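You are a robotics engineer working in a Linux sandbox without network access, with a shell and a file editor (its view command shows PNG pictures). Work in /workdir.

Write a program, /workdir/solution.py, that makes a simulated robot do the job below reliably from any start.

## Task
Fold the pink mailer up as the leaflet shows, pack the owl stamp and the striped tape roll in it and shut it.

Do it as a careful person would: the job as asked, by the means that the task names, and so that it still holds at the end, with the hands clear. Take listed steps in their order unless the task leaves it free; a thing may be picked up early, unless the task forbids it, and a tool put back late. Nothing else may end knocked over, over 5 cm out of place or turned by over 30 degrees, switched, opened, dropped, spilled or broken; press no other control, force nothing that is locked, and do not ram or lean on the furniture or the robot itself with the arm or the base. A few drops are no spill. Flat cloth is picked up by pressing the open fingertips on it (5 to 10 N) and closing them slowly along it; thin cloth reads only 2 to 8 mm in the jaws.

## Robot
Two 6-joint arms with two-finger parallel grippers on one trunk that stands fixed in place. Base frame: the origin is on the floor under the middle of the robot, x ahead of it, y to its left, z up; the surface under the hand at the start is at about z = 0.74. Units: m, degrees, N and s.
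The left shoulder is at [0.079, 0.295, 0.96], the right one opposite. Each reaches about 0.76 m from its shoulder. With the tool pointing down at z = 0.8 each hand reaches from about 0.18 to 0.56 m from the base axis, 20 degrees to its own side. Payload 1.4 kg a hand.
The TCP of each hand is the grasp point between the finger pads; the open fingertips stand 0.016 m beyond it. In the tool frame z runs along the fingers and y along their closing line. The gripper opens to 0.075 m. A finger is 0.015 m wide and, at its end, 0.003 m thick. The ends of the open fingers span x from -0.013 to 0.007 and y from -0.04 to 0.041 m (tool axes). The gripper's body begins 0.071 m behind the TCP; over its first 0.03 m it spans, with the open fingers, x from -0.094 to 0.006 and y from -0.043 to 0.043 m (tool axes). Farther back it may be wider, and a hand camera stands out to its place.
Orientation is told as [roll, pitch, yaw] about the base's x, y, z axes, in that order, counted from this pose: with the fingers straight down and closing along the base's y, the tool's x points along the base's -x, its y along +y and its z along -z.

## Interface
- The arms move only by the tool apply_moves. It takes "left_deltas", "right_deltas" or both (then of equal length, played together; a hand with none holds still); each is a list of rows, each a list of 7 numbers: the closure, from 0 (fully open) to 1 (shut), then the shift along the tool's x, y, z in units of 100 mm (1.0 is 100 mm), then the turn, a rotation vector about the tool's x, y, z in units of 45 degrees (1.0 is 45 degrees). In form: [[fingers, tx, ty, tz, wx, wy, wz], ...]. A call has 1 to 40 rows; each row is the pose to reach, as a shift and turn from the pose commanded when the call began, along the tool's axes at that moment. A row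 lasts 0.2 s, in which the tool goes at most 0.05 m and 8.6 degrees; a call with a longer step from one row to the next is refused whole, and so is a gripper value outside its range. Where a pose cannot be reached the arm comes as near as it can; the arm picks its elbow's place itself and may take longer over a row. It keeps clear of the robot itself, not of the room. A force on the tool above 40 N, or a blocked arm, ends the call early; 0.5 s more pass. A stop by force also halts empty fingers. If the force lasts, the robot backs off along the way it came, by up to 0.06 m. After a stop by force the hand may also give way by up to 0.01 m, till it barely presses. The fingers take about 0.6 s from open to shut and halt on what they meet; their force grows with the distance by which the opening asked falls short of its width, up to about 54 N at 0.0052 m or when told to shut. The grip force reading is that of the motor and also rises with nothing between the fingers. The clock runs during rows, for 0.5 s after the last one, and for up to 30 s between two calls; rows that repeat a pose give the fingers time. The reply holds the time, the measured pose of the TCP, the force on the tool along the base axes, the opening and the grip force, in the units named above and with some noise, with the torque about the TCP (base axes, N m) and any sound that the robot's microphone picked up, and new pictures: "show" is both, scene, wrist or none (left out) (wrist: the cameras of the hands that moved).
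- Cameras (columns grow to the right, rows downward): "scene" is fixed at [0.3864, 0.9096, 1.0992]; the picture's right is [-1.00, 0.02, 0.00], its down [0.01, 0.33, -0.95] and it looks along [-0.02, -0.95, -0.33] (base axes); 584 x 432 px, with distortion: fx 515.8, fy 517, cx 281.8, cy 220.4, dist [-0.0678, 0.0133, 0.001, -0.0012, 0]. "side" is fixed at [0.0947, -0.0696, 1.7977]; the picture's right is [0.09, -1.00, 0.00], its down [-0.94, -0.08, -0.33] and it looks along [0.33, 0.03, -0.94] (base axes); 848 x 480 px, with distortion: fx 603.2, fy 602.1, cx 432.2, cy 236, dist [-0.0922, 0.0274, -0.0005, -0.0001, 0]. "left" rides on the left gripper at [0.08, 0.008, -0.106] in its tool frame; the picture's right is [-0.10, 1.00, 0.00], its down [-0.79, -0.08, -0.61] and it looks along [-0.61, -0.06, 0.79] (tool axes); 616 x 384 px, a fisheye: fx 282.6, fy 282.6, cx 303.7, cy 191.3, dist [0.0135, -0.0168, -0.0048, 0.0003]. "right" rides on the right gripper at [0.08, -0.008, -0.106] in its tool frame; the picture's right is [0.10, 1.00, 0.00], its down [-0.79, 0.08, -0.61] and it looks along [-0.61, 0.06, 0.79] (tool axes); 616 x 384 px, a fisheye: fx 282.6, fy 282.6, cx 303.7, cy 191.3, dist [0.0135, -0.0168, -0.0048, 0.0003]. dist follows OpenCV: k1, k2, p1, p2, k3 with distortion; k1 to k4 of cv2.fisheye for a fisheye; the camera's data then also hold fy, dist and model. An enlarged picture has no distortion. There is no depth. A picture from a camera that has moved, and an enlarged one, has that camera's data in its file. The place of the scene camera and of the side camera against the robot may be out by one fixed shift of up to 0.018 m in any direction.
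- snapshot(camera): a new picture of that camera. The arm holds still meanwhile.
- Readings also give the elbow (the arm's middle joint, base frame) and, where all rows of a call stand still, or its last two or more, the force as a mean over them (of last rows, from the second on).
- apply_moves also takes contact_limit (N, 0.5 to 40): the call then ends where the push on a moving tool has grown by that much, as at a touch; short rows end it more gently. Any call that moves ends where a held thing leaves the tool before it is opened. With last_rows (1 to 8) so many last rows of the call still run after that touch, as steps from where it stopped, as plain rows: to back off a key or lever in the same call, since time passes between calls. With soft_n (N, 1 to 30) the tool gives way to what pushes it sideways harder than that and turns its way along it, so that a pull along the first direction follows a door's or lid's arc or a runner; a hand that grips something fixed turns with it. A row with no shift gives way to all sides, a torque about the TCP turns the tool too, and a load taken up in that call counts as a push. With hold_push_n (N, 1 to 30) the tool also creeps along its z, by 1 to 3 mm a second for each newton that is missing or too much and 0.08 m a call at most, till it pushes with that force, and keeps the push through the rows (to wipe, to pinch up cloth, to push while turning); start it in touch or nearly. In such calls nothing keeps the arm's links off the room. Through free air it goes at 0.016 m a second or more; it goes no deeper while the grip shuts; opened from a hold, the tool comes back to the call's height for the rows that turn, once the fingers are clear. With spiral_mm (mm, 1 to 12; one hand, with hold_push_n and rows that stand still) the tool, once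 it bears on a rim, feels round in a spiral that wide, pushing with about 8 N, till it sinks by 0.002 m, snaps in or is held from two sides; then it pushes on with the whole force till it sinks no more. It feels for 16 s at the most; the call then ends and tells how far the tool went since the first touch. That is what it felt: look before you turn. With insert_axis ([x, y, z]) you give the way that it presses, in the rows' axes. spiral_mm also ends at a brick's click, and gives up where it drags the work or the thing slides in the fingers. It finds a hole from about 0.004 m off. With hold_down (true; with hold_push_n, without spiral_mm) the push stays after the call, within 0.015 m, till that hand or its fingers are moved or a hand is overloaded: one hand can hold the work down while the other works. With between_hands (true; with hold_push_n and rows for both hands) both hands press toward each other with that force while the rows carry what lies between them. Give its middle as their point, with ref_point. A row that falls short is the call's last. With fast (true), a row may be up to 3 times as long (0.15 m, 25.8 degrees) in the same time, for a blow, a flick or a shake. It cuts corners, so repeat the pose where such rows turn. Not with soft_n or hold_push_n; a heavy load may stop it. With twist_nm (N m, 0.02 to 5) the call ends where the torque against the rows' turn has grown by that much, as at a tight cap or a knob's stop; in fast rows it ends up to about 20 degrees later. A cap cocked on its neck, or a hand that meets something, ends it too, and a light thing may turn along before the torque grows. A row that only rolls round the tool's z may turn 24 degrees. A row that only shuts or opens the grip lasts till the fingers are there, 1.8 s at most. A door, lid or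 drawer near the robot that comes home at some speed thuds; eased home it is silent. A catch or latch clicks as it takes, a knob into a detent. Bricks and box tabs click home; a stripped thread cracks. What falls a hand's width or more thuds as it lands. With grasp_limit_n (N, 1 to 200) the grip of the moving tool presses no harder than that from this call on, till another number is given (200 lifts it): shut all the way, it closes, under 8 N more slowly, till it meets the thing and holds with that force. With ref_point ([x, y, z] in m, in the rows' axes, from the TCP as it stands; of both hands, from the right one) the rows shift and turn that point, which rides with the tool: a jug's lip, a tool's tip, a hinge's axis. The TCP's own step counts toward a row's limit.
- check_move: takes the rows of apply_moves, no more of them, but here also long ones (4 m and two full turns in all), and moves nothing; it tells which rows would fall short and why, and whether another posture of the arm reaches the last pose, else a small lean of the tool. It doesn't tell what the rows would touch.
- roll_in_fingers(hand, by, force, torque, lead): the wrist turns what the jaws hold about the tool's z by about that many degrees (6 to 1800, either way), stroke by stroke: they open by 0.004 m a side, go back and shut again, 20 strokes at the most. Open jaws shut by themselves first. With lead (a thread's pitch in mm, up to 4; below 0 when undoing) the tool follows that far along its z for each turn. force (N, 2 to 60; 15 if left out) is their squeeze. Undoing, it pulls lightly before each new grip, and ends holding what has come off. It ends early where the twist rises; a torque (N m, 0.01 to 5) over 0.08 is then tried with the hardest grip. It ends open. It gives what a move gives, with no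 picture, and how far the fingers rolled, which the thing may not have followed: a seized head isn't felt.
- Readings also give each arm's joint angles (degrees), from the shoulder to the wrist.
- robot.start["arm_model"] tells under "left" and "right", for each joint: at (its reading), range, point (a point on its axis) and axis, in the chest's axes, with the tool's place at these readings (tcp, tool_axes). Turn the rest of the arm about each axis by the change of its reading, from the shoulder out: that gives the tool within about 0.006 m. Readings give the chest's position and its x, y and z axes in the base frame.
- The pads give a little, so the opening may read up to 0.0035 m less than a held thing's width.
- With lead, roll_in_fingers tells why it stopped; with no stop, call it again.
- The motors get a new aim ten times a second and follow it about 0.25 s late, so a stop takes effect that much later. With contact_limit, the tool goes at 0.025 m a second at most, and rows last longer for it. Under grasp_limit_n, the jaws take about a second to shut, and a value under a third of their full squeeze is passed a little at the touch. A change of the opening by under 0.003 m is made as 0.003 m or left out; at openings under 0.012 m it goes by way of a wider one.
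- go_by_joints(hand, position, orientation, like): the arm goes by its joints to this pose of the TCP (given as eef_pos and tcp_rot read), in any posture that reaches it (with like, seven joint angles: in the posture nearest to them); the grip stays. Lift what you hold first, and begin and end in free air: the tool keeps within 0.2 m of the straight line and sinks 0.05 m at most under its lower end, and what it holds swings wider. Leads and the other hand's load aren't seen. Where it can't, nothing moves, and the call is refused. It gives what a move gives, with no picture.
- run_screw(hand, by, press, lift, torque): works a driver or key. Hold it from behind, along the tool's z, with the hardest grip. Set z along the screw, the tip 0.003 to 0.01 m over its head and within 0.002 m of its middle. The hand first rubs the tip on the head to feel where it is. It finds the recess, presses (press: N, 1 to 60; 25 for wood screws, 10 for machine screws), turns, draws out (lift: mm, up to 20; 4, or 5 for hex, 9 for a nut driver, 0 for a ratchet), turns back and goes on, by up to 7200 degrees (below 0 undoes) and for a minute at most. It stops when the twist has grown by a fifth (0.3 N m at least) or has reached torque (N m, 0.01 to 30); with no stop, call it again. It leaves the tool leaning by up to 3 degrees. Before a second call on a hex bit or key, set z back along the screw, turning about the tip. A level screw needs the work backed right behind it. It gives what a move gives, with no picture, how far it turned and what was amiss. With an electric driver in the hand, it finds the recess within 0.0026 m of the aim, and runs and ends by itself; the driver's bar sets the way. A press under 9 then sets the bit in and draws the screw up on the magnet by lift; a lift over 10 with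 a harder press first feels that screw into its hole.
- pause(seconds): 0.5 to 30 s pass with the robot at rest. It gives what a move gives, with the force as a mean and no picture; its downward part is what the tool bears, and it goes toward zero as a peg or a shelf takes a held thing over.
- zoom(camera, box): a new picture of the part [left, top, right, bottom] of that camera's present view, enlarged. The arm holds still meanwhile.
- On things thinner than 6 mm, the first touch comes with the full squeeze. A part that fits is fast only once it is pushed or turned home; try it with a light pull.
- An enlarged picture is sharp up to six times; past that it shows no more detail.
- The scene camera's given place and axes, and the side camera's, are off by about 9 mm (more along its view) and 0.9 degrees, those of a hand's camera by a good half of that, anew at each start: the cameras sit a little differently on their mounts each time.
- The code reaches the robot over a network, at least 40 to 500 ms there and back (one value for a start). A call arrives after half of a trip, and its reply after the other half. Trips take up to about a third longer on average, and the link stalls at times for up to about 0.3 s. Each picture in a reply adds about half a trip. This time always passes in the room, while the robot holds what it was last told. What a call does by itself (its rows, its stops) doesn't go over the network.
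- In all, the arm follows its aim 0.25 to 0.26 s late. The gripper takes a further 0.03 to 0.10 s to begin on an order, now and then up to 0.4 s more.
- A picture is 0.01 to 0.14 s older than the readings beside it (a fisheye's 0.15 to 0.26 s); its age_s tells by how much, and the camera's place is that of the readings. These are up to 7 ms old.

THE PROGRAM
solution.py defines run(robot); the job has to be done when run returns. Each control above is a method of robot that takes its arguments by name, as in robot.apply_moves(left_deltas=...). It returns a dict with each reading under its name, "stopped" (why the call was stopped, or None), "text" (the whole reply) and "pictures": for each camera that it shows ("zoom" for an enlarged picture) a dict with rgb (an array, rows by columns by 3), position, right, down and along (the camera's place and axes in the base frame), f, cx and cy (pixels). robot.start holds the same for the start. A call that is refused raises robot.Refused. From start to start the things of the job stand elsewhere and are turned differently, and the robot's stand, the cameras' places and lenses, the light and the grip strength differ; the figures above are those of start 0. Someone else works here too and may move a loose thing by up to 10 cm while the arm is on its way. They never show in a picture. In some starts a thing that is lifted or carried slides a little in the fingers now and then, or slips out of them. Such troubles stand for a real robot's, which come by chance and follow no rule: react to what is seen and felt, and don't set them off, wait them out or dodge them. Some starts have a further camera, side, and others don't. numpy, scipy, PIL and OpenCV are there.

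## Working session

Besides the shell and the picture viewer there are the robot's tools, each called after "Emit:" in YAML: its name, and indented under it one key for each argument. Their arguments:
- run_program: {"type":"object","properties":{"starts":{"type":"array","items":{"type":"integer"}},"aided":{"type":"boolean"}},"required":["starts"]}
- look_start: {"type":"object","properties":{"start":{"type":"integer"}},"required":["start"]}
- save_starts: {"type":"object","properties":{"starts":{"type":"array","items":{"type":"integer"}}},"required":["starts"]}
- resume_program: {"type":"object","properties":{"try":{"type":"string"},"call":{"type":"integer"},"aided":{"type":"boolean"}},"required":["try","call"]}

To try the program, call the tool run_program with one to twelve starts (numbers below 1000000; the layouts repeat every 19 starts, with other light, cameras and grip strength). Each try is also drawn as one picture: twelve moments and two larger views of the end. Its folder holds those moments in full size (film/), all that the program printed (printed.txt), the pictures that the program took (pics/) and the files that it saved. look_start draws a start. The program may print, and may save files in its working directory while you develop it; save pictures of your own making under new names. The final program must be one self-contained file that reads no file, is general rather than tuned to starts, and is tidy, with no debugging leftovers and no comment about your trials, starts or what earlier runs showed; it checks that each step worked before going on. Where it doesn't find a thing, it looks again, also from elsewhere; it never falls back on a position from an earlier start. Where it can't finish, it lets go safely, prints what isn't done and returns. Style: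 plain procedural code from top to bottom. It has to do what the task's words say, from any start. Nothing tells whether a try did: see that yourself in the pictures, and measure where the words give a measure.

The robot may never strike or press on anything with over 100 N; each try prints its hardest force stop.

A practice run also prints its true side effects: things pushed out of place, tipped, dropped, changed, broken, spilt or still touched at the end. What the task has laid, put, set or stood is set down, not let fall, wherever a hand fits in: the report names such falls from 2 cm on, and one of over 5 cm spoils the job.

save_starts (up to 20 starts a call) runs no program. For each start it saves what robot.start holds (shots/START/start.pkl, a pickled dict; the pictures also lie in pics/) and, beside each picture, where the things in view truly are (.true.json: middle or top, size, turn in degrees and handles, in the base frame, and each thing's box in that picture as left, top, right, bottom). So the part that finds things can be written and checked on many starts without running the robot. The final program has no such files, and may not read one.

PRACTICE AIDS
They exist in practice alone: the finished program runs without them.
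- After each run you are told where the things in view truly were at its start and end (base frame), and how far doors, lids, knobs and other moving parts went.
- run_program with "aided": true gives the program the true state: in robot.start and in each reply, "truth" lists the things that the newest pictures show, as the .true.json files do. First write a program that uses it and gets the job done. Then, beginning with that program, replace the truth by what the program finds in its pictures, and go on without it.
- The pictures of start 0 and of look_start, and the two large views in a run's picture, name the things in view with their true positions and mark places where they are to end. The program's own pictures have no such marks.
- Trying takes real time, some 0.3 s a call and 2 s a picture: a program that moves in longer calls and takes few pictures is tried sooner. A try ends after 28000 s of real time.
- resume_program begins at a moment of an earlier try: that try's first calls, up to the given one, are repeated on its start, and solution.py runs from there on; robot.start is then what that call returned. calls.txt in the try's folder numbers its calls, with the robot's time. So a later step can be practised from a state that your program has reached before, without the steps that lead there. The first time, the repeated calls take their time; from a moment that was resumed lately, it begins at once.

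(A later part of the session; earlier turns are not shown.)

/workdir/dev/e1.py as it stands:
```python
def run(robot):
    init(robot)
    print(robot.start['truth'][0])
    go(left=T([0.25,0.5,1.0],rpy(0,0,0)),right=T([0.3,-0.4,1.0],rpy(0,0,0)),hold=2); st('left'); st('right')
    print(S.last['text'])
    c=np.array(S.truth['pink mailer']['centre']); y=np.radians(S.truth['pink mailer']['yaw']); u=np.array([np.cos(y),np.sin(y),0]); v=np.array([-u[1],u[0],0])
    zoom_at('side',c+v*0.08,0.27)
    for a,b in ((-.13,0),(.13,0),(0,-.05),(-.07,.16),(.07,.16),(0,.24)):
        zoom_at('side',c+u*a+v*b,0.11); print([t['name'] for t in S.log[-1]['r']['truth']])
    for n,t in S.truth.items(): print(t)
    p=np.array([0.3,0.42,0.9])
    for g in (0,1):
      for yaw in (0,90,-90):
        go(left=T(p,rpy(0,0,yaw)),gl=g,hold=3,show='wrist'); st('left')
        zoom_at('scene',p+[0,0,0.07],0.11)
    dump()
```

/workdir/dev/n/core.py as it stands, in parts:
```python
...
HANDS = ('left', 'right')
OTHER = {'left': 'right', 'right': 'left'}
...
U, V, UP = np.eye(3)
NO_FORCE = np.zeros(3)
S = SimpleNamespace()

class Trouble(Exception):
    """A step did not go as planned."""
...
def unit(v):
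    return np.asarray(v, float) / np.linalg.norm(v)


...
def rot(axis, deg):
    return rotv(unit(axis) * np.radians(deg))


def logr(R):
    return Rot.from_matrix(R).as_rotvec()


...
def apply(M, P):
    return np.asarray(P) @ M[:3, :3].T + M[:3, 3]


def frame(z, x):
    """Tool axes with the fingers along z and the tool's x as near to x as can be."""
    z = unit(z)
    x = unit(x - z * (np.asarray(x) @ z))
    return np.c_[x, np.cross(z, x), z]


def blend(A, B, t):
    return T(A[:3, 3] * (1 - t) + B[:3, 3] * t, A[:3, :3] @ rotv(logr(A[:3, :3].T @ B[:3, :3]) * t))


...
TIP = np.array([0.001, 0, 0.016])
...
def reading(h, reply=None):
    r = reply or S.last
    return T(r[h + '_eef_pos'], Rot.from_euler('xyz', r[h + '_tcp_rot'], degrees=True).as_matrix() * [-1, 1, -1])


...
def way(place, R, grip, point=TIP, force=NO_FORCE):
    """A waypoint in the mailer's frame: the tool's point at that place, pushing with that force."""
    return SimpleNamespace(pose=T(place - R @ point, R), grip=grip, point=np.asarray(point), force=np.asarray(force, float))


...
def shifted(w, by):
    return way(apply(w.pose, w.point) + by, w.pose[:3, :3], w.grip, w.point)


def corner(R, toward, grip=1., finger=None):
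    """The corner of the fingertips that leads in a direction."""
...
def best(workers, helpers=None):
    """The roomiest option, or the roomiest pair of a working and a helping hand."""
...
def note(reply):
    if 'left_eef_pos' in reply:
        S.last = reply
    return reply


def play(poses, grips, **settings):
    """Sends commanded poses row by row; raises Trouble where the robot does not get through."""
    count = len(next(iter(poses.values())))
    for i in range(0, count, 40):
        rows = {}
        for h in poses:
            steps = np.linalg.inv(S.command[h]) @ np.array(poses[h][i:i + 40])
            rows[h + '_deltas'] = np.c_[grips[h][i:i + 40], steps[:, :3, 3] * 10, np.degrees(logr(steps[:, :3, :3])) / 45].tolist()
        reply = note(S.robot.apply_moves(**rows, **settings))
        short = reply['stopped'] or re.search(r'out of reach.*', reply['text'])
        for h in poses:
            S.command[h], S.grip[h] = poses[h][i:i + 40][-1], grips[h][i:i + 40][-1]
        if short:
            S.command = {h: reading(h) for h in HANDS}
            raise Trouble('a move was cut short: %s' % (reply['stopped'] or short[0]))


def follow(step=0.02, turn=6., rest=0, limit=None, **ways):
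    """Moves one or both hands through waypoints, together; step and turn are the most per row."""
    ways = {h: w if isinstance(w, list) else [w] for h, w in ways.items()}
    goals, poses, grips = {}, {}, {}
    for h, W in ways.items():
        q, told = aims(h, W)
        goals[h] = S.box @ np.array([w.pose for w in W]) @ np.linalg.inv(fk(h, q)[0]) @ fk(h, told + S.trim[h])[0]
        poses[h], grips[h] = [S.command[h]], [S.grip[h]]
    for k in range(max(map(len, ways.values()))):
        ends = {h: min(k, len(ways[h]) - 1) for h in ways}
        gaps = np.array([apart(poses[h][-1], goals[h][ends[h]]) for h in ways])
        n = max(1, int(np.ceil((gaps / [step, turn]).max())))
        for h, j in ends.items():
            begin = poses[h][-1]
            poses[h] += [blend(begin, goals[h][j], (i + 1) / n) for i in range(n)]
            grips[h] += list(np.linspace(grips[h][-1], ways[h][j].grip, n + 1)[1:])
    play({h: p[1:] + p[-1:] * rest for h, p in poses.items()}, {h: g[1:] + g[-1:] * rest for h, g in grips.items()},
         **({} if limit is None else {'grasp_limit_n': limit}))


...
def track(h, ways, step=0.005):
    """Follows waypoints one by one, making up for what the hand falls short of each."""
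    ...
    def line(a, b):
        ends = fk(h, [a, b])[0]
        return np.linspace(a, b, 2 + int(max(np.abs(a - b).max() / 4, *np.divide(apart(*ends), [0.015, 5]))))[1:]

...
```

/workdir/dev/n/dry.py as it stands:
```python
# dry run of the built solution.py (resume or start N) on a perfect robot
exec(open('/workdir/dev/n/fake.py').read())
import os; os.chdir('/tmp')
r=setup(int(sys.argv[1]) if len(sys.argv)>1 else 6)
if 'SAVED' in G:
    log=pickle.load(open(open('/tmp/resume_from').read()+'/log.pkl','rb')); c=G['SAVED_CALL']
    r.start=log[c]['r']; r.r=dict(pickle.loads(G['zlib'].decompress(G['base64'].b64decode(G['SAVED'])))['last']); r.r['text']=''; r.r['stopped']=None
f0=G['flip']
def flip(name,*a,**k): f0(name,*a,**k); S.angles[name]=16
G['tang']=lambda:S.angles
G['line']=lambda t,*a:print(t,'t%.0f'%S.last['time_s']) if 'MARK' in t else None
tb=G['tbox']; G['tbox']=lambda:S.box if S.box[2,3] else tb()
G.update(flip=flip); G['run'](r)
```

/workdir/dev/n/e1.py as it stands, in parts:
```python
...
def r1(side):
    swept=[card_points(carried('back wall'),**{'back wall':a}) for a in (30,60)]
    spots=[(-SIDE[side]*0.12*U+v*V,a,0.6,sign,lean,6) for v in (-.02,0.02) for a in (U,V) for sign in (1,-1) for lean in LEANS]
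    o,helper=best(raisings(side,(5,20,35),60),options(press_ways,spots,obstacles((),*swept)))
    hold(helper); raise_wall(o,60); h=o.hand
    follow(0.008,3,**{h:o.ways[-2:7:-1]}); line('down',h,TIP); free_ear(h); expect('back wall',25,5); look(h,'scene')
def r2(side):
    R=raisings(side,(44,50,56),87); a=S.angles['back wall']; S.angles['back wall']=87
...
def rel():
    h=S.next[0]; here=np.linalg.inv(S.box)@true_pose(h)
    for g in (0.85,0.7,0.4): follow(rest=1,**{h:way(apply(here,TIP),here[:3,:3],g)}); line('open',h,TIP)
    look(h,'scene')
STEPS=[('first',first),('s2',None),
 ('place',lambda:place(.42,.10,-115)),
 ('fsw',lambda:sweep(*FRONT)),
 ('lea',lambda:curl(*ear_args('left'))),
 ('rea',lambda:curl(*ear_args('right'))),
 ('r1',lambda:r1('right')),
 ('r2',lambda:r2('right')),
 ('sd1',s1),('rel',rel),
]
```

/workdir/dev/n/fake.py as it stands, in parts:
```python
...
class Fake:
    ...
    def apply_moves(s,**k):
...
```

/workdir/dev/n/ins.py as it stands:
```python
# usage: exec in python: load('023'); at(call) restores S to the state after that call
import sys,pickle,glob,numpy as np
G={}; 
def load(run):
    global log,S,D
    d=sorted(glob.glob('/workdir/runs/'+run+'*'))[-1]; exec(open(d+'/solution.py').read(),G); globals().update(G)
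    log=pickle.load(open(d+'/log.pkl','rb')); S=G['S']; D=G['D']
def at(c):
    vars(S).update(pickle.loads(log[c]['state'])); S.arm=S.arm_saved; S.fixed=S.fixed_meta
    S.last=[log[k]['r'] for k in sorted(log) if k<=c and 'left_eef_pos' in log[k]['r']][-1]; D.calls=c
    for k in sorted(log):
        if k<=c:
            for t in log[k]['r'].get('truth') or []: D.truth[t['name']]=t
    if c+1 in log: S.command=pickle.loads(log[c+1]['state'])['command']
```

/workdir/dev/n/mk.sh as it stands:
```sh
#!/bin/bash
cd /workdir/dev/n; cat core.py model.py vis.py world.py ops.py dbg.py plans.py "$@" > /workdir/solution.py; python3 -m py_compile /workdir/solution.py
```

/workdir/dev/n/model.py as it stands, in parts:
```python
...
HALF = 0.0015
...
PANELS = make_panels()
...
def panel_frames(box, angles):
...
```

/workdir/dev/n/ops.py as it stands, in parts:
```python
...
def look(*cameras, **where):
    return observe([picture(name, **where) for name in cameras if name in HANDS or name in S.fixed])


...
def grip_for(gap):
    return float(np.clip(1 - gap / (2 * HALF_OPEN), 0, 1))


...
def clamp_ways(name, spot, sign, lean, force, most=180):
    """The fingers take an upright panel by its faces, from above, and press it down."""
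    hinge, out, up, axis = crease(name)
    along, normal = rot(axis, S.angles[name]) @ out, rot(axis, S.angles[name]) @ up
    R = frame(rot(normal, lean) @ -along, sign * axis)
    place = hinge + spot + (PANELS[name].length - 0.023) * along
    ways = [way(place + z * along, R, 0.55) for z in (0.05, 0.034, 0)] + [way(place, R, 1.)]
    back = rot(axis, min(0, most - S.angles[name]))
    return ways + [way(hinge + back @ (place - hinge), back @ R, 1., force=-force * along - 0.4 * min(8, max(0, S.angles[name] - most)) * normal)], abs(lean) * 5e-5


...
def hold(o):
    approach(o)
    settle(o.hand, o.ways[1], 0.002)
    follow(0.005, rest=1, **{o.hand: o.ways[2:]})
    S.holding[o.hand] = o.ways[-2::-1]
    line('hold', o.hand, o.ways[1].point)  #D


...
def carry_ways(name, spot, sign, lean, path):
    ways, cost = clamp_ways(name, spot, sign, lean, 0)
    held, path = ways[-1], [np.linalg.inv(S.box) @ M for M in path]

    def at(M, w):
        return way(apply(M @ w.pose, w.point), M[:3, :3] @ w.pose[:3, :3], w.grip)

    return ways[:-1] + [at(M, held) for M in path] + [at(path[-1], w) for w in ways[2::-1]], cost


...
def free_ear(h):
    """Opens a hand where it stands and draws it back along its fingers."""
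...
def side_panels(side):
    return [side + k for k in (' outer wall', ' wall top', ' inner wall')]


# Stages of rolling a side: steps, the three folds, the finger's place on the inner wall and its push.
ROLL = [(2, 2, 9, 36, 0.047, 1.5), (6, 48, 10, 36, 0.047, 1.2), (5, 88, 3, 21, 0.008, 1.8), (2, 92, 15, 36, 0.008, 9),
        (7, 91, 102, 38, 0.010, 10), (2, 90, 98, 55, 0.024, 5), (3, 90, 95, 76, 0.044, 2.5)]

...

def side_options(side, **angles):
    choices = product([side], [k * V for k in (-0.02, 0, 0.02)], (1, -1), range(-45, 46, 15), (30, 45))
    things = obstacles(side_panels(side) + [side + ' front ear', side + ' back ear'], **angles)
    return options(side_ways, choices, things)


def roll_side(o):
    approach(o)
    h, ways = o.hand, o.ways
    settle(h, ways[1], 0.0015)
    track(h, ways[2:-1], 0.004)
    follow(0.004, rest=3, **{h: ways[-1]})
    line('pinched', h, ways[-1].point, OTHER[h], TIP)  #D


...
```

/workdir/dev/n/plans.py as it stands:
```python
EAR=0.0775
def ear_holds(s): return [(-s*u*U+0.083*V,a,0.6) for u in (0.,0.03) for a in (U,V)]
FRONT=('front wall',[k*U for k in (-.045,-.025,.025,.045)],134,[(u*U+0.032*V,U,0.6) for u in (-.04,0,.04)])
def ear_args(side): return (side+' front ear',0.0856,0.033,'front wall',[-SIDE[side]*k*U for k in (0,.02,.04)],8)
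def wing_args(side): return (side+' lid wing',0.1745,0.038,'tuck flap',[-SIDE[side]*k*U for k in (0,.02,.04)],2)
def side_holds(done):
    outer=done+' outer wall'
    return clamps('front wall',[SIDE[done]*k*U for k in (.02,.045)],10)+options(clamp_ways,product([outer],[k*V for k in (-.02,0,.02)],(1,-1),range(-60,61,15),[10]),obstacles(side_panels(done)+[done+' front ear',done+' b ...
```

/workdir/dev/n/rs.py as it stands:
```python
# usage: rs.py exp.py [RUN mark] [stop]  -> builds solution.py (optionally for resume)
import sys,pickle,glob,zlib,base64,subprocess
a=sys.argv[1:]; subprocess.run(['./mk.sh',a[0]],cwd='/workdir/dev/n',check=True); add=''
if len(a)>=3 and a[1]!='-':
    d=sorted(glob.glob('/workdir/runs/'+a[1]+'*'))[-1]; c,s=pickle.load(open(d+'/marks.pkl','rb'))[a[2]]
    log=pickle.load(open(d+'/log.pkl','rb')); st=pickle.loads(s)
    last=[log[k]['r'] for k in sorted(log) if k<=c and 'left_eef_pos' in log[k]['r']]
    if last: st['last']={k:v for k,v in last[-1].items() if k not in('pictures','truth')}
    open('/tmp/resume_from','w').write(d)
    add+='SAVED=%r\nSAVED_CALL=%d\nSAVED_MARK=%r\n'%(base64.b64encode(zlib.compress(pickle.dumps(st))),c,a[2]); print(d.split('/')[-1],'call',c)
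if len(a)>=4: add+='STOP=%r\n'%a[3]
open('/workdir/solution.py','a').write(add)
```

```bash
cd /workdir/dev/n; python3 - <<'E'
exec(open('ins.py').read()); load('032')
for c in (233,234,235):
    r=log[c]['r']; print(c,r['left_eef_pos'],r['left_wrist_force'],r['right_eef_pos'],r['right_opening'],r['right_grasp_force'],r['stopped'])
print(log[235]['r']['text'])
E
python3 - <<'E'
exec(open('/workdir/dev/n/ins.py').read()); load('028')
for c in sorted(log)[-3:]:
    r=log[c]['r']; print(c,r['left_eef_pos'],r['left_wrist_force'],r['right_eef_pos'],r['right_wrist_force'],r['stopped'])
print(log[c]['r']['text'][:400])
E
```

```text
233 [0.3607, 0.1675, 0.7906] [3.0, -0.5, 9.0] [0.3316, 0.056, 0.7873] 0.035 0.1 None
234 [0.3607, 0.1675, 0.7906] [3.1, -1.7, 8.3] [0.3341, 0.0609, 0.7877] 0.032 0.6 None
235 [0.3631, 0.1652, 0.7916] [1.5, -0.1, -0.4] [0.3329, 0.0653, 0.7895] 0.0253 1.1 stopped in row 2 (right hand): the held thing left the tool; the commanded pose is now the measured one
time_s: 523.4
left_eef_pos: [0.3631, 0.1652, 0.7916]
left_tcp_rot: [-0.3, -46.0, -115.1]
left_wrist_force: [1.5, -0.1, -0.4]
left_moment: [-0.05, -0.06, 0.07]
left_opening: 0.0025
left_grasp_force: 50.6
left_joint angles: [9.1, 35.9, 0.0, 108.4, 52.0, 46.4, -112.6]
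left_elbow: [0.2331, 0.2718, 1.1739]
right_eef_pos: [0.3329, 0.0653, 0.7895]
right_tcp_rot: [-7.9, -28.5, 73.5]
right_wrist_force: [0.6, 0.9, -0.1]
right_moment: [0.01, 0.05, 0.0]
right_opening: 0.0253
right_grasp_force: 1.1
right_joint angles: [54.3, 35.9, 0.0, 105.6, 9.1, 88.5, -16.8]
right_elbow: [0.1622, -0.1578, 1.1739]
right joints allow a turn about the tool's z of: [140.0, -100.0]
chest position: [0.0, 0.0001, 0.9601]
chest axes: [[1.0, 0.0, 0.0], [0.0, 1.0, 0.0], [0.0, 0.0, 1.0]]
stopped in row 2 (right hand): the held thing left the tool; the commanded pose is now the measured one
154 [0.4037, 0.1601, 0.7719] [-7.9, 2.5, 0.7] [0.4175, 0.0601, 0.7588] [-0.2, 0.9, 17.2] None
155 [0.4064, 0.16, 0.7694] [-8.8, 2.5, 10.2] [0.4177, 0.06, 0.7588] [-0.7, 0.6, 17.5] None
156 [0.4115, 0.1538, 0.7759] [0.9, -0.8, -1.5] [0.4239, 0.0604, 0.7638] [0.4, -1.3, -1.0] stopped in row 3 (right hand): the force on the tool passed its limit at 40 N (the readings are from after the stop); the commanded pose is now the measured one
time_s: 357.8
left_eef_pos: [0.4115, 0.1538, 0.7759]
left_tcp_rot: [-40.7, 18.6, 66.3]
left_wrist_force: [0.9, -0.8, -1.5]
left_moment: [-0.03, 0.02, 0.0]
left_opening: 0.0
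left_grasp_force: 39.7
left_joint angles: [5.5, 33.3, 0.0, 142.7, -33.0, 64.3, 87.5]
left_elbow: [0.2239, 0.2842, 1.181]
right_eef_pos: [0.4239, 0.0604, 0.7638]
right_tcp_rot: [-3.3, -30.8, -17.8]
right_wrist_force: [0.4, -1.3,
```

```bash
cd /workdir/dev/n
python3 - <<'E'
s=open('core.py').read()
a=s.index('def play(poses'); b=s.index('def follow(')
s=s[:a]+'''def play(poses, grips, **settings):
    """Sends commanded poses row by row; raises Trouble where the robot does not get through."""
    done, count = 0, len(next(iter(poses.values())))
    while done < count:
        rows, part = {}, slice(done, done + 40)
        for h in poses:
            steps = np.linalg.inv(S.command[h]) @ np.array(poses[h][part])
            rows[h + '_deltas'] = np.c_[grips[h][part], steps[:, :3, 3] * 10, np.degrees(logr(steps[:, :3, :3])) / 45].tolist()
        reply = note(S.robot.apply_moves(**rows, **settings))
        short = reply['stopped'] or re.search(r'out of reach.*', reply['text'])
        row = re.search(r'row (\\d+)', reply['stopped'] or '')
        done = min(count, done + (int(row[1]) if row else 40))
        for h in poses:
            S.command[h], S.grip[h] = poses[h][done - 1], grips[h][done - 1]
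        if short:
            wanted, S.command = S.command, {h: reading(h) for h in HANDS}
            if S.carrying or 'left the tool' not in str(short):
                raise Trouble('a move was cut short: %s' % (reply['stopped'] or short[0]))
            steps = np.linspace(0, 1, 5)[1:]
            play({h: [blend(S.command[h], wanted[h], t) for t in steps] for h in HANDS}, {h: [S.grip[h]] * len(steps) for h in HANDS})


'''+s[b:]
s=s.replace("S = SimpleNamespace()","S = SimpleNamespace(carrying=None)")
open('core.py','w').write(s)
s=open('ops.py').read()
s=s.replace("for z in (0.05, 0.034, 0)] + [way(place, R, 1.)]\n    back =","for z in (0.05, 0.034, 0)] + [way(place, R, 1.), way(place, R, 1., force=-force * along)]\n    back =")
s=s.replace("    held, path = ways[-1], [np.linalg.inv(S.box) @ M for M in path]","    held, path = ways[3], [np.linalg.inv(S.box) @ M for M in path]").replace("return ways[:-1] + [at(M, held)","return ways[:4] + [at(M, held)")
open('ops.py','w').write(s)
E
sed -i "s/0.0856,0.033,'front wall',\[-SIDE\[side\]\*k\*U for k in (0,.02,.04)\],8/0.0856,0.033,'front wall',[-SIDE[side]*k*U for k in (.022,.04)],12/" plans.py
python3 rs.py e1.py 031 lea && python3 dry.py | tail -3
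```

```text
031_start6 call 204
  go left room 35/5 [-13 54 84 32 50 -26] side_ways left [0 0 0] -1 -30 30
== MARK sd1 cpu2 t611
== MARK rel cpu2 t614
```

Emit:
resume_program:
  try: "031_start6"
  call: 204
  aided: true

```text
start 6: the program ran to its end; ended at 646 s after 93 calls; force stops 0; side effects: mailer right back ear is still touched; mailer left side is still touched; mailer left inner is still touched; picture: runs/033_start6/film.png
truly, at the start (base frame, m): pink mailer middle [0.419, 0.116, 0.741], turned -105.0 degrees; owl stamp middle [0.41, -0.171, 0.753], turned 165.0 degrees; pink mailer inside top [0.423, 0.115, 0.743], turned -105.0 degrees; striped tape roll middle [0.383, -0.249, 0.753], turned -20.0 degrees; order tray middle [0.397, -0.209, 0.744], turned 160.0 degrees; pink mailer right inner wall middle [0.371, -0.067, 0.741], turned to -0.0 degrees (shut 90.0, open 0.0); pink mailer right wall top middle [0.38, -0.034, 0.741], turned to -0.0 degrees (shut 90.0, open 0.0); pink mailer front wall middle [0.339, 0.137, 0.741], turned to 0.0 degrees (shut 90.0, open 0.0); pink mailer right outer wall middle [0.388, 0.0, 0.741], turned to -0.0 degrees (shut 90.0, open 0.0); pink mailer right front ear middle [0.313, 0.032, 0.741], turned to -0.0 degrees (shut 90.0, open 0.0); pink mailer left front ear middle [0.367, 0.24, 0.741], turned to -0.0 degrees (shut 90.0, open 0.0); pink mailer right back ear middle [0.471, -0.009, 0.741], turned to 0.0 degrees (shut 90.0, open 0.0); pink mailer left outer wall middle [0.449, 0.232, 0.741], turned to -0.0 degrees (shut 90.0, open 0.0); pink mailer right lid wing middle [0.552, -0.023, 0.741], turned to 0.0 degrees (shut 90.0, open 0.0); pink mailer left wall top middle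 [0.458, 0.266, 0.741], turned to -0.0 degrees (shut 90.0, open 0.0); pink mailer back wall middle [0.499, 0.095, 0.741], turned to -0.0 degrees (shut 90.0, open 0.0)
truly, at the end (base frame, m): pink mailer middle [0.418, 0.113, 0.741], turned -119.0 degrees; owl stamp middle [0.41, -0.171, 0.753], turned 165.0 degrees; pink mailer inside top [0.422, 0.111, 0.743], turned -119.0 degrees; striped tape roll middle [0.383, -0.249, 0.753], turned -20.0 degrees; pink mailer left wall top middle [0.459, 0.187, 0.804], turned to 98.4 degrees (shut 90.0, open 0.0); pink mailer right back ear middle [0.402, 0.017, 0.773], turned to 70.8 degrees (shut 90.0, open 0.0); pink mailer left inner wall middle [0.447, 0.166, 0.781], turned to 37.0 degrees (shut 90.0, open 0.0); pink mailer left back ear middle [0.485, 0.171, 0.773], turned to 95.2 degrees (shut 90.0, open 0.0); pink mailer left outer wall middle [0.461, 0.19, 0.773], turned to 90.5 degrees (shut 90.0, open 0.0); pink mailer right outer wall middle [0.361, 0.008, 0.742], turned to 0.8 degrees (shut 90.0, open 0.0); pink mailer right front ear middle [0.353, 0.053, 0.771], turned to 90.8 degrees (shut 90.0, open 0.0); pink mailer left front ear middle [0.434, 0.2, 0.771], turned to 93.3 degrees (shut 90.0, open 0.0); pink mailer left lid wing middle [0.517, 0.173, 0.854], turned to -0.9 degrees (shut 90.0, open 0.0); pink mailer right wall top middle [0.344, -0.023, 0.742], turned to -0.5 degrees (shut 90.0, open 0.0); pink mailer right lid wing middle [0.421, -0.002, 0.854], turned to 0.2 degrees (shut 90.0, open 0.0); pink mailer right inner wall middle [0.328, -0.051, 0.751], turned to 16.6 degrees (shut 90.0, open 0.0)
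truly, parts that move: pink mailer right inner wall turns from 90 (shut) to 0 (open) degrees: -0 at the start, -0 to 16.7 on the way, 16.6 at the end; pink mailer right wall top turns from 90 (shut) to 0 (open) degrees: -0 at the start, -0.5 to -0 on the way, -0.5 at the end; pink mailer front wall turns from 90 (shut) to 0 (open) degrees: 0 at the start, 0 to 92.3 on the way, 92.3 at the end; pink mailer right outer wall turns from 90 (shut) to 0 (open) degrees: -0 at the start, -0 to 3.5 on the way, 0.8 at the end; pink mailer right front ear turns from 90 (shut) to 0 (open) degrees: -0 at the start, -33 to 172 on the way, 90.8 at the end; pink mailer left front ear turns from 90 (shut) to 0 (open) degrees: -0 at the start, -0 to 95.4 on the way, 93.3 at the end; pink mailer right back ear turns from 90 (shut) to 0 (open) degrees: 0 at the start, 0 to 102.2 on the way, 70.8 at the end; pink mailer left outer wall turns from 90 (shut) to 0 (open) degrees: -0 at the start, -0.4 to 90.6 on the way, 90.5 at the end
] o0.0 box 412,115,-115,1 low=10 lwt=10.7 liw=38.2
276 t [-184 20 76] t613 l[-179.4 15.8 72] F[0.6 -0.6 1.2] o0.0 box 412,114,-115,1 low=15.3 lwt=11.7 liw=39.1 llw=-1
277 t [-173 20 88] t615 l[-168.6 17.6 85.4] F[0.2 -0.5 1.4] o0.0 box 413,115,-115,1 low=24.3 lwt=10.9 liw=36.8 rbe=74.9
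278 t [-157 20 86] t617 l[-157.9 19.6 85.7] F[0.5 -0.3 0.9] o0.0 box 410,114,-114,1 low=32.5 lwt=9.2 liw=33 rbe=76.4
279 t [-145 20 94] t618 l[-146.1 20 93.7] F[0.6 -0.7 1.2] o0.0 box 410,114,-114,1 low=40.3
280 t [-132 20 101] t620 l[-132.3 19.9 101.1] F[0.5 -1.1 1.1] o0.0 box 410,114,-114,1 low=48.6
281 t [-123 20 99] t621 l[-123.3 21.1 101.2] F[0.8 -0.3 0.1] o0.0 box 410,114,-114,1 low=54.3 lwt=8.6 liw=32.5
282 t [-113 20 96] t622 l[-112.6 21 97.4] F[0.8 -0.4 -0.1] o0.0 box 410,114,-114,1 low=62.2 lwt=7.7 liw=31.5
283 t [-105 20 91] t624 l[-103.5 21 92.3] F[0.6 -0.4 -0.2] o0.0 box 410,114,-114,1 low=70 lwt=7 liw=30
284 t [-96 20 86] t625 l[-96.3 20.5 86.9] F[0.9 -0.1 -0.7] o0.0 box 410,114,-114,1 low=77.3 lwt=6.1 liw=26.6 row=1.5
285 t [-89 20 79] t627 l[-86.9 20.1 83.6] F[1.1 1 -2.7] o9.9 box 410,114,-114,1 low=86.5 lwt=4.6 liw=24.3
286 t [-84 20 78] t629 l[-78 19.1 77.2] F[2.4 -0.4 -3.8] o13.8 box 410,113,-114,0 low=90.5 lwt=11.9 liw=32.8 rbe=75.5 row=0.9
287 t [-79 20 77] t631 l[-72.3 16.2 70.7] F[2.5 -2.1 -5.1] o19.6 box 409,113,-113,0 lfe=94.9 lwt=35.6 liw=38.1 rbe=76.1
288 t [-76 20 75] t632 l[-73.4 15.9 68.8] F[0.6 -3.1 -4.5] o22.8 box 409,113,-113,0 lfe=95.4 lwt=41.2
289 t [-74 20 73] t634 l[-76.4 15.9 68.2] F[-0.5 -2.1 -5.5] o26.0 box 409,113,-113,0 lfe=94.1 lwt=43.2 liw=37.1
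290 t [-72 20 70] t636 l[-80 16 66.2] F[-1 -0.9 -6.5] o26.0 box 409,113,-113,0 lfe=93.4 low=86.8 lwt=54.7
291 t [-71 20 67] t637 l[-78.5 14.6 60.8] F[-0 -0.3 -5.9] o25.8 box 409,113,-113,0 lbe=100.1 low=81 lwt=76.9 liw=34.9
292 t [-71 20 63] t638 l[-78 15.2 60.9] F[1.1 2.1 -7.5] o20.9 box 409,113,-113,0 lbe=99.6
293 t [-72 20 60] t640 l[-69.9 18.7 60.1] F[0.6 1.9 -6.6] o20.2 box 411,113,-114,0 lbe=101.5 low=90.3 liw=33.1 rbe=75.2
294 t [-73 20 56] t642 l[-72 19.9 56.4] F[0.4 1.7 -5] o16.1 box 411,113,-115,0 lbe=96.8 lwt=93 liw=35.2
295 t [-71 20 50] t643 l[-69.8 24 54.7] F[0.1 2.4 -4.3] o19.3 box 413,113,-116,0 lbe=96 lwt=96.2 liw=30.5 rbe=73.8
296 t [-69 20 43] t644 l[-70.1 30.9 54.2] F[0.2 2.3 -4.1] o19.3 box 417,113,-118,0 lwt=97.8 rbe=71.5
297 t [-69 20 36] t646 l[-69.9 34 51.7] F[0.1 3.8 -7.1] o19.3 box 418,113,-119,0 lbe=95.2 lwt=98.4 liw=37.1 rbe=70.8
TROUBLE the left hand is held up
```

```bash
cd /workdir/dev/n
grep -n "MARK\|go \|raised\|clamped\|hold" /workdir/runs/033_start6/printed.txt | cut -c1-220; sed -n '/MARK r2/,$p' /workdir/runs/033_start6/printed.txt | head -8 | cut -c1-200
python3 - <<'E'
s=open('ops.py').read()
s=s.replace("(7, 91, 102, 38, 0.010, 10), (2, 90, 98, 55, 0.024, 5), (3, 90, 95, 76, 0.044, 2.5)]","(6, 91, 104, 38, 0.010, 10), (2, 90, 70, 27, 0.014, 4), (3, 90, 64, 25, 0.046, 1.5), (2, 90, 88, 38, 0.046, 2.8), (4, 90, 90, 78, 0.046, 2.8)]")
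open('ops.py','w').write(s)
E
python3 rs.py e1.py 033 r2 && python3 dry.py | tail -3
```

```text
1:  go left room 13/13 [11 42 97 58 47 -110] clamp_ways front wall [-0.022 -0 -0] 1 -45 12 84
3:211 hold t492 l[-22.6 -58.8 39.7] F[1.1 -4.2 -12.6] o2.5 box 410,113,-115,0 fw=84.1
5:  go right room 25/13 [57 27 119 5 84 -5] curl_ways right front ear 0.086 0.033 1 30
26:242 == MARK rea cpu1 t538 box 411,113,-114,0 fw=92.3 lfe=93.3 lbe=100.9 liw=16.7 rfe=90.9 rbe=102.1 riw=16.6
27:  go left room 36/20 [7 53 79 48 90 72] press_ways [-0.12 0.02 0] [0 1 0] 0.6 1 0 6
29:249 hold t555 l[-121.4 19.8 2.7] F[0.2 -0.1 -5.8] o29.4 box 411,113,-114,0
30:  go right room 20/20 [28 57 69 46 77 53] raise_ways right 5 76 60
32:253 clamped t565 r[90.5 75.1 23.7] F[0.3 -0 0.5] o2.1 box 411,113,-114,0 rbe=76.3
33:254 raised [91 44 34] t571 r[90.6 41.5 33.9] F[0.3 1.2 -2.9] o2.1 box 410,113,-115,0 bw=59 rbe=74.4
36:259 == MARK r1 cpu2 t578 box 410,113,-115,0 fw=92.3 bw=23 lfe=93.3 lbe=100.9 liw=16.7 rfe=90.9 rbe=82.5 riw=16.6
37:  go right room 16/16 [26 77 31 77 67 42] raise_ways right 44 76 87
39:263 clamped t587 r[91.7 63.6 34.6] F[0.2 -0.2 -0.2] o2.1 box 410,113,-115,0 rbe=76.8
40:264 raised [91 30 27] t593 r[91.1 26.1 26.6] F[0.4 0.9 -9.3] o2.1 box 410,113,-115,0 bw=86.4 rbe=74.8
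42:267 == MARK r2 cpu3 t596 box 409,116,-113,3 fw=92.3 bw=86.4 lfe=93.2 lbe=100.9 liw=16.7 rfe=90.9 rbe=78.3 row=3.5 riw=16.6
43:  go left room 24/16 [-14 50 100 3 44 -14] side_ways left [0 0.02 0] -1 -45 30
267 == MARK r2 cpu3 t596 box 409,116,-113,3 fw=92.3 bw=86.4 lfe=93.2 lbe=100.9 liw=16.7 rfe=90.9 rbe=78.3 row=3.5 riw=16.6
  go left room 24/16 [-14 50 100 3 44 -14] side_ways left [0 0.02 0] -1 -45 30
269 see left 0.67  t601 box 410,115,-114,2 rbe=76.7 row=2
272 t [-216 20 18] t606 l[-219.2 19 13.4] F[0.3 -0.1 0.3] o0.0 box 410,115,-114,1 liw=17.4
273 t [-210 20 34] t608 l[-212.9 21.7 35.4] F[1.1 -0.5 0.7] o0.0 box 412,115,-115,1 low=2.6 lwt=4.7 liw=26.4 rbe=75.5
274 t [-200 20 48] t610 l[-200.4 23.4 51.6] F[1.4 -0.7 0.5] o0.0 box 412,115,-115,1 low=5.1 lwt=9.2 liw=35.5
275 t [-193 20 63] t611 l[-190.4 20.2 62.4] F[0.9 -0.8 0.6] o0.0 box 412,115,-115,1 low=10 lwt=10.7 liw=38.2
276 t [-184 20 76] t613 l[-179.4 15.8 72] F[0.6 -0.6 1.2] o0.0 box 412,114,-115,1 low=15.3 lwt=11.7 liw=39.1 llw=-1
033_start6 call 267
  go left room 24/16 [-14 50 100 3 44 -14] side_ways left [0 0.02 0] -1 -45 30
== MARK sd1 cpu1 t646
== MARK rel cpu1 t649
```

```bash
cd /workdir/dev/n; python3 - <<'E'
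s=open('e1.py').read()
s=s.replace('''    look(h,'scene')
STEPS''','''    follow(0.01,**{h:way(apply(here,TIP)-0.07*here[:3,2],here[:3,:3],0.4)}); line('up',h,TIP)
    look(h,'scene')
def rel2():
    h=OTHER[S.next[0]]; free_ear(h); look(h,'scene')
def s2(side):
    o,helper=best(side_options(side),side_holds(OTHER[side])); hold(helper); roll_side(o); S.next=(o.hand,); look(o.hand,'scene')
STEPS''').replace("('rel',rel),","('rel',rel),('rel2',rel2),('sd2',lambda:s2('right')),('rel3',rel),")
open('e1.py','w').write(s)
E
python3 rs.py e1.py 033 r2 rel2 && python3 dry.py | tail -3
```

```text
033_start6 call 267
== MARK sd1 cpu1 t646
== MARK rel cpu1 t652
== MARK rel2 cpu1 t657
```

Emit:
resume_program:
  try: "033_start6"
  call: 267
  aided: true

```text
start 6: the program ran to its end; ended at 676 s after 52 calls; force stops 0; side effects: mailer left inner is still touched; picture: runs/034_start6/film.png
truly, at the start (base frame, m): pink mailer middle [0.419, 0.116, 0.741], turned -105.0 degrees; owl stamp middle [0.41, -0.171, 0.753], turned 165.0 degrees; pink mailer inside top [0.423, 0.115, 0.743], turned -105.0 degrees; striped tape roll middle [0.383, -0.249, 0.753], turned -20.0 degrees; order tray middle [0.397, -0.209, 0.744], turned 160.0 degrees; pink mailer right inner wall middle [0.371, -0.067, 0.741], turned to -0.0 degrees (shut 90.0, open 0.0); pink mailer right wall top middle [0.38, -0.034, 0.741], turned to -0.0 degrees (shut 90.0, open 0.0); pink mailer front wall middle [0.339, 0.137, 0.741], turned to 0.0 degrees (shut 90.0, open 0.0); pink mailer right outer wall middle [0.388, 0.0, 0.741], turned to -0.0 degrees (shut 90.0, open 0.0); pink mailer right front ear middle [0.313, 0.032, 0.741], turned to -0.0 degrees (shut 90.0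, open 0.0); pink mailer left front ear middle [0.367, 0.24, 0.741], turned to -0.0 degrees (shut 90.0, open 0.0); pink mailer right back ear middle [0.471, -0.009, 0.741], turned to 0.0 degrees (shut 90.0, open 0.0); pink mailer left outer wall middle [0.449, 0.232, 0.741], turned to -0.0 degrees (shut 90.0, open 0.0); pink mailer right lid wing middle [0.552, -0.023, 0.741], turned to 0.0 degrees (shut 90.0, open 0.0); pink mailer left wall top middle [0.458, 0.266, 0.741], turned to -0.0 degrees (shut 90.0, open 0.0); pink mailer back wall middle [0.499, 0.095, 0.741], turned to -0.0 degrees (shut 90.0, open 0.0)
truly, at the end (base frame, m): pink mailer middle [0.407, 0.112, 0.741], turned -114.0 degrees; owl stamp middle [0.41, -0.171, 0.753], turned 165.0 degrees; pink mailer inside top [0.411, 0.11, 0.743], turned -114.0 degrees; striped tape roll middle [0.383, -0.249, 0.753], turned -20.0 degrees; pink mailer left inner wall middle [0.438, 0.182, 0.807], turned to 43.9 degrees (shut 90.0, open 0.0); pink mailer left wall top middle [0.452, 0.212, 0.802], turned to 64.8 degrees (shut 90.0, open 0.0); pink mailer right front ear middle [0.345, 0.044, 0.772], turned to 83.9 degrees (shut 90.0, open 0.0); pink mailer left front ear middle [0.415, 0.202, 0.772], turned to 89.1 degrees (shut 90.0, open 0.0); pink mailer left outer wall middle [0.448, 0.204, 0.771], turned to 67.6 degrees (shut 90.0, open 0.0); pink mailer right back ear middle [0.406, 0.017, 0.776], turned to 82.6 degrees (shut 90.0, open 0.0); pink mailer right outer wall middle [0.358, 0.002, 0.742], turned to 0.4 degrees (shut 90.0, open 0.0); pink mailer left back ear middle [0.476, 0.174, 0.776], turned to 90.7 degrees (shut 90.0, open 0.0); pink mailer right wall top middle [0.344, -0.029,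 0.742], turned to -0.5 degrees (shut 90.0, open 0.0); pink mailer front wall middle [0.36, 0.133, 0.773], turned to 89.3 degrees (shut 90.0, open 0.0); pink mailer right inner wall middle [0.331, -0.059, 0.751], turned to 16.6 degrees (shut 90.0, open 0.0); pink mailer right lid wing middle [0.441, -0.012, 0.85], turned to 0.2 degrees (shut 90.0, open 0.0)
truly, parts that move: pink mailer right inner wall turns from 90 (shut) to 0 (open) degrees: -0 at the start, -0 to 16.7 on the way, 16.6 at the end; pink mailer right wall top turns from 90 (shut) to 0 (open) degrees: -0 at the start, -0.5 to -0 on the way, -0.5 at the end; pink mailer front wall turns from 90 (shut) to 0 (open) degrees: 0 at the start, 0 to 92.3 on the way, 89.3 at the end; pink mailer right outer wall turns from 90 (shut) to 0 (open) degrees: -0 at the start, -0 to 3.5 on the way, 0.4 at the end; pink mailer right front ear turns from 90 (shut) to 0 (open) degrees: -0 at the start, -33 to 172 on the way, 83.9 at the end; pink mailer left front ear turns from 90 (shut) to 0 (open) degrees: -0 at the start, -0 to 95.5 on the way, 89.1 at the end; pink mailer right back ear turns from 90 (shut) to 0 (open) degrees: 0 at the start, 0 to 102.2 on the way, 82.6 at the end; pink mailer left outer wall turns from 90 (shut) to 0 (open) degrees: -0 at the start, -0.5 to 90.6 on the way, 67.6 at the end
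95 t [-74 20 56] t643 l[-72.3 20.7 56.6] F[0.4 1.3 -4.8] o16.6 box 411,113,-114,0 lbe=96.5 low=90.2 lwt=92.5 liw=34.3 rbe=74.9
296 t [-70 20 60] t644 l[-71 20.5 57.5] F[0.8 -0.1 -2.7] o20.2 box 411,113,-114,0 lbe=95.7 low=89.4 lwt=87.7 liw=30.3
297 t [-68 20 67] t646 l[-66 18.7 61.5] F[-0.1 -1.8 2] o30.6 box 410,113,-114,0 low=84.6 lwt=79.4 liw=27.2 rbe=75.5
298 t [-57 20 67] t647 l[-58.1 19.2 65.7] F[-0.1 -0.8 1.7] o42.1 box 410,113,-114,0 low=79.6 lwt=74.4
299 t [-47 20 68] t648 l[-47.2 21.4 70.4] F[0.1 0 1.3] o52.7 box 410,113,-114,0 low=80.5 lwt=69.9 liw=25.9
300 t [-36 20 70] t650 l[-36.9 24.2 75] F[0.2 -0 1.2] o63.7 box 410,113,-114,0 lwt=67.1 liw=25
301 t [-37 20 54] t652 l[-37.6 24 61.1] F[0.5 1.5 -2] o57.7 box 410,113,-114,0 bw=87 low=84.6 lwt=75.1 liw=26.5
302 t [-44 20 39] t653 l[-43 23.4 44.3] F[0.6 2.1 -3.4] o47.8 box 410,113,-114,0 low=89.2 lwt=88.3 liw=30.2
303 t [-49 20 32] t655 l[-49.3 22.8 36.2] F[0.3 2.1 -3.9] o43.0 box 410,113,-114,0 lbe=94.6 low=90.1 lwt=96.8 liw=33
304 t [-55 20 27] t656 l[-54.8 23.3 31.2] F[0.4 2.7 -4.7] o33.4 box 410,113,-114,0 lbe=92.8 lwt=98.6 liw=44
305 t [-63 20 23] t657 l[-61.6 23.9 26.9] F[-0 2.4 -4.8] o27.6 box 410,113,-114,0 liw=54.1
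306 t [-71 20 20] t659 l[-68.3 24.6 25] F[-0.8 2.9 -5.6] o21.6 box 410,113,-114,0 lfe=92.3 lbe=91.9 lwt=98 liw=62.2
307 pinched t660 l[-79.6 24.7 24.5] F[-2.1 4.2 -7.6] o20.0 r[96.3 28.7 25.1] F[0.6 0.5 -8.8] o2.1 box 410,113,-114,0 lfe=90.8 lbe=90.2 low=89.2 lwt=94.7 liw=67.6
309 see left,scene 0.74  t660 box 410,113,-114,0 lwt=94 liw=68.7
309 == MARK sd1 cpu1 t660 box 410,113,-114,0 fw=92.3 bw=87.1 lfe=90.8 lbe=90.2 low=89.2 lwt=94 liw=68.7 rfe=90.8 rbe=75.3 riw=16.6
310 open t663 l[-81.1 29.8 31.5] F[-0.8 2.9 -5] o18.4 box 410,113,-114,0 lwt=88.4 liw=76.1
311 open t664 l[-80 29.4 30.4] F[-0.6 2.8 -4.4] o22.5 box 410,113,-114,0 lfe=89.5 lwt=91 liw=70.5
312 open t666 l[-79.9 29.5 30.3] F[-0.6 2.7 -4.2] o44.6 box 410,113,-114,0 low=88.3 lwt=87.8 liw=60.8
313 up t668 l[-82.4 -21.5 72.8] F[-0 -1.3 1.8] o44.6 box 408,113,-113,0 low=71 lwt=64.1 liw=43.1 rbe=76.5
315 see left,scene 0.68  t668 box 408,113,-113,0
315 == MARK rel cpu1 t668 box 408,113,-113,0 fw=92.3 bw=87.1 lfe=89.1 lbe=89.9 low=70.9 lwt=64.1 liw=43.1 rfe=90.8 rbe=76.5 riw=16.6
319 see right,scene 0.60  t675 box 407,112,-114,0 fw=89.3 lbe=90.7 low=67.6 lwt=64.8 liw=43.9 rfe=83.9 rbe=82.6
319 == MARK rel2 cpu1 t675 box 407,112,-114,0 fw=89.3 bw=87.1 lfe=89.1 lbe=90.7 low=67.6 lwt=64.8 liw=43.9 rfe=83.9 rbe=82.6 riw=16.6
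```

```bash
cd /workdir/dev/n
python3 - <<'E'
s=open('ops.py').read()
a=s.index('# Stages of rolling'); b=s.index('def side_options')
s=s[:a]+'''# Stages of rolling a side: steps, the three folds, the finger's place on the inner wall, its push and the hand's tilt.
ROLL = [(2, 2, 9, 36, 0.047, 1.5, 45), (5, 48, 10, 36, 0.047, 1.2, 24), (4, 88, 3, 21, 0.008, 1.8, 20), (2, 92, 15, 36, 0.008, 9, 15),
        (6, 91, 102, 38, 0.010, 10, 9), (2, 90, 70, 27, 0.014, 4, 15), (2, 88, 64, 25, 0.05, 1.5, 15), (2, 90, 88, 32, 0.052, 2.8, 3),
        (3, 90, 96, 61, 0.054, 2.8, -12), (2, 90, 79, 89, 0.054, 0, -7), (2, 90, 70, 110, 0.054, 0, 0)]
SCRAPE = 5


def side_ways(side, spot, sign, lean, steepest):
    """One finger lifts a side flap and takes it over the ears; the other comes down outside, and both pinch the double wall."""
    names, (outer, _, inner) = side_panels(side), [PANELS[k] for k in side_panels(side)]
    out, axis = outer.out, outer.axis
    upright, ways = frame(rot(out, lean) @ -UP, sign * axis), []
    finger = -np.sign(upright[:, 1] @ out)
    stages = [np.array([*[S.angles[k] for k in names], 0.047, 0, 45])]
    for steps, *stage in ROLL:
        stages += list(np.linspace(stages[-1], stage, steps + 1)[1:])
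    for *folds, radius, force, tilt in stages:
        M, total = panel_frames(np.eye(4), {**S.angles, **dict(zip(names, folds))})[names[2]], sum(folds)
        R, normal = rot(axis, -min(tilt, steepest)) @ upright, M[:3, 2]
        edge, shank = apply(M, inner.hinge + spot + inner.length * out - HALF * UP), unit([0, 0.2 * finger, -1])
        if R @ shank @ normal > 0 and total < 90:
            floor = 0.002 + R @ (corner(R, normal) - corner(R, -UP)) @ UP
            place, along = edge, shank * np.clip((edge[2] - floor) / (R @ shank)[2], 0.003, inner.length - radius)
        else:
            place, along = edge - (inner.length - radius) * M[:3, :3] @ out, 0
        grip = grip_for((outer.hinge - place) @ out / abs(R[:, 1] @ out) + np.interp(total, [185, 205, 250, 270], [0.01, 0.003, 0.002, -0.003]))
        ways.append(way(place, R, grip, corner(R, normal, grip, finger) + along, force * (normal if total < 180 else normal * UP)))
    ways.append(way(apply(ways[-1].pose, TIP), upright, 1.))
    return [shifted(ways[0], 0.02 * out + 0.035 * UP), shifted(ways[0], 0.018 * out + 0.002 * UP), *ways], abs(lean) * 5e-5


'''+s[b:]
s=s.replace('''    track(h, ways[2:-1], 0.004)
    follow(0.004, rest=3, **{h: ways[-1]})
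''','''    track(h, ways[2:-SCRAPE], 0.004)
    S.trim[h] *= 0.3
    for w in ways[-SCRAPE:-1]:
        follow(0.004, 3, rest=1, **{h: w})
        line('scrape %s g%.1f' % (np.round(apply(w.pose, w.point) * 1000), S.last[h + '_grasp_force']), h, w.point)  #D
    follow(0.004, rest=3, **{h: ways[-1]})
''')
open('ops.py','w').write(s)
s=open('e1.py').read()
s=s.replace("for g in (0.85,0.7,0.4)","for g in (0.87,0.82,0.7,0.4)").replace("apply(here,TIP)-0.07*here[:3,2]","apply(here,TIP)+0.075*UP")
open('e1.py','w').write(s)
E
python3 rs.py e1.py 033 r2 rel2 && python3 dry.py | tail -4
```

```text
033_start6 call 267
  go left room 24/16 [-14 50 100 3 44 -14] side_ways left [0 0.02 0] -1 -45 30
== MARK sd1 cpu1 t648
== MARK rel cpu1 t654
== MARK rel2 cpu1 t659
```

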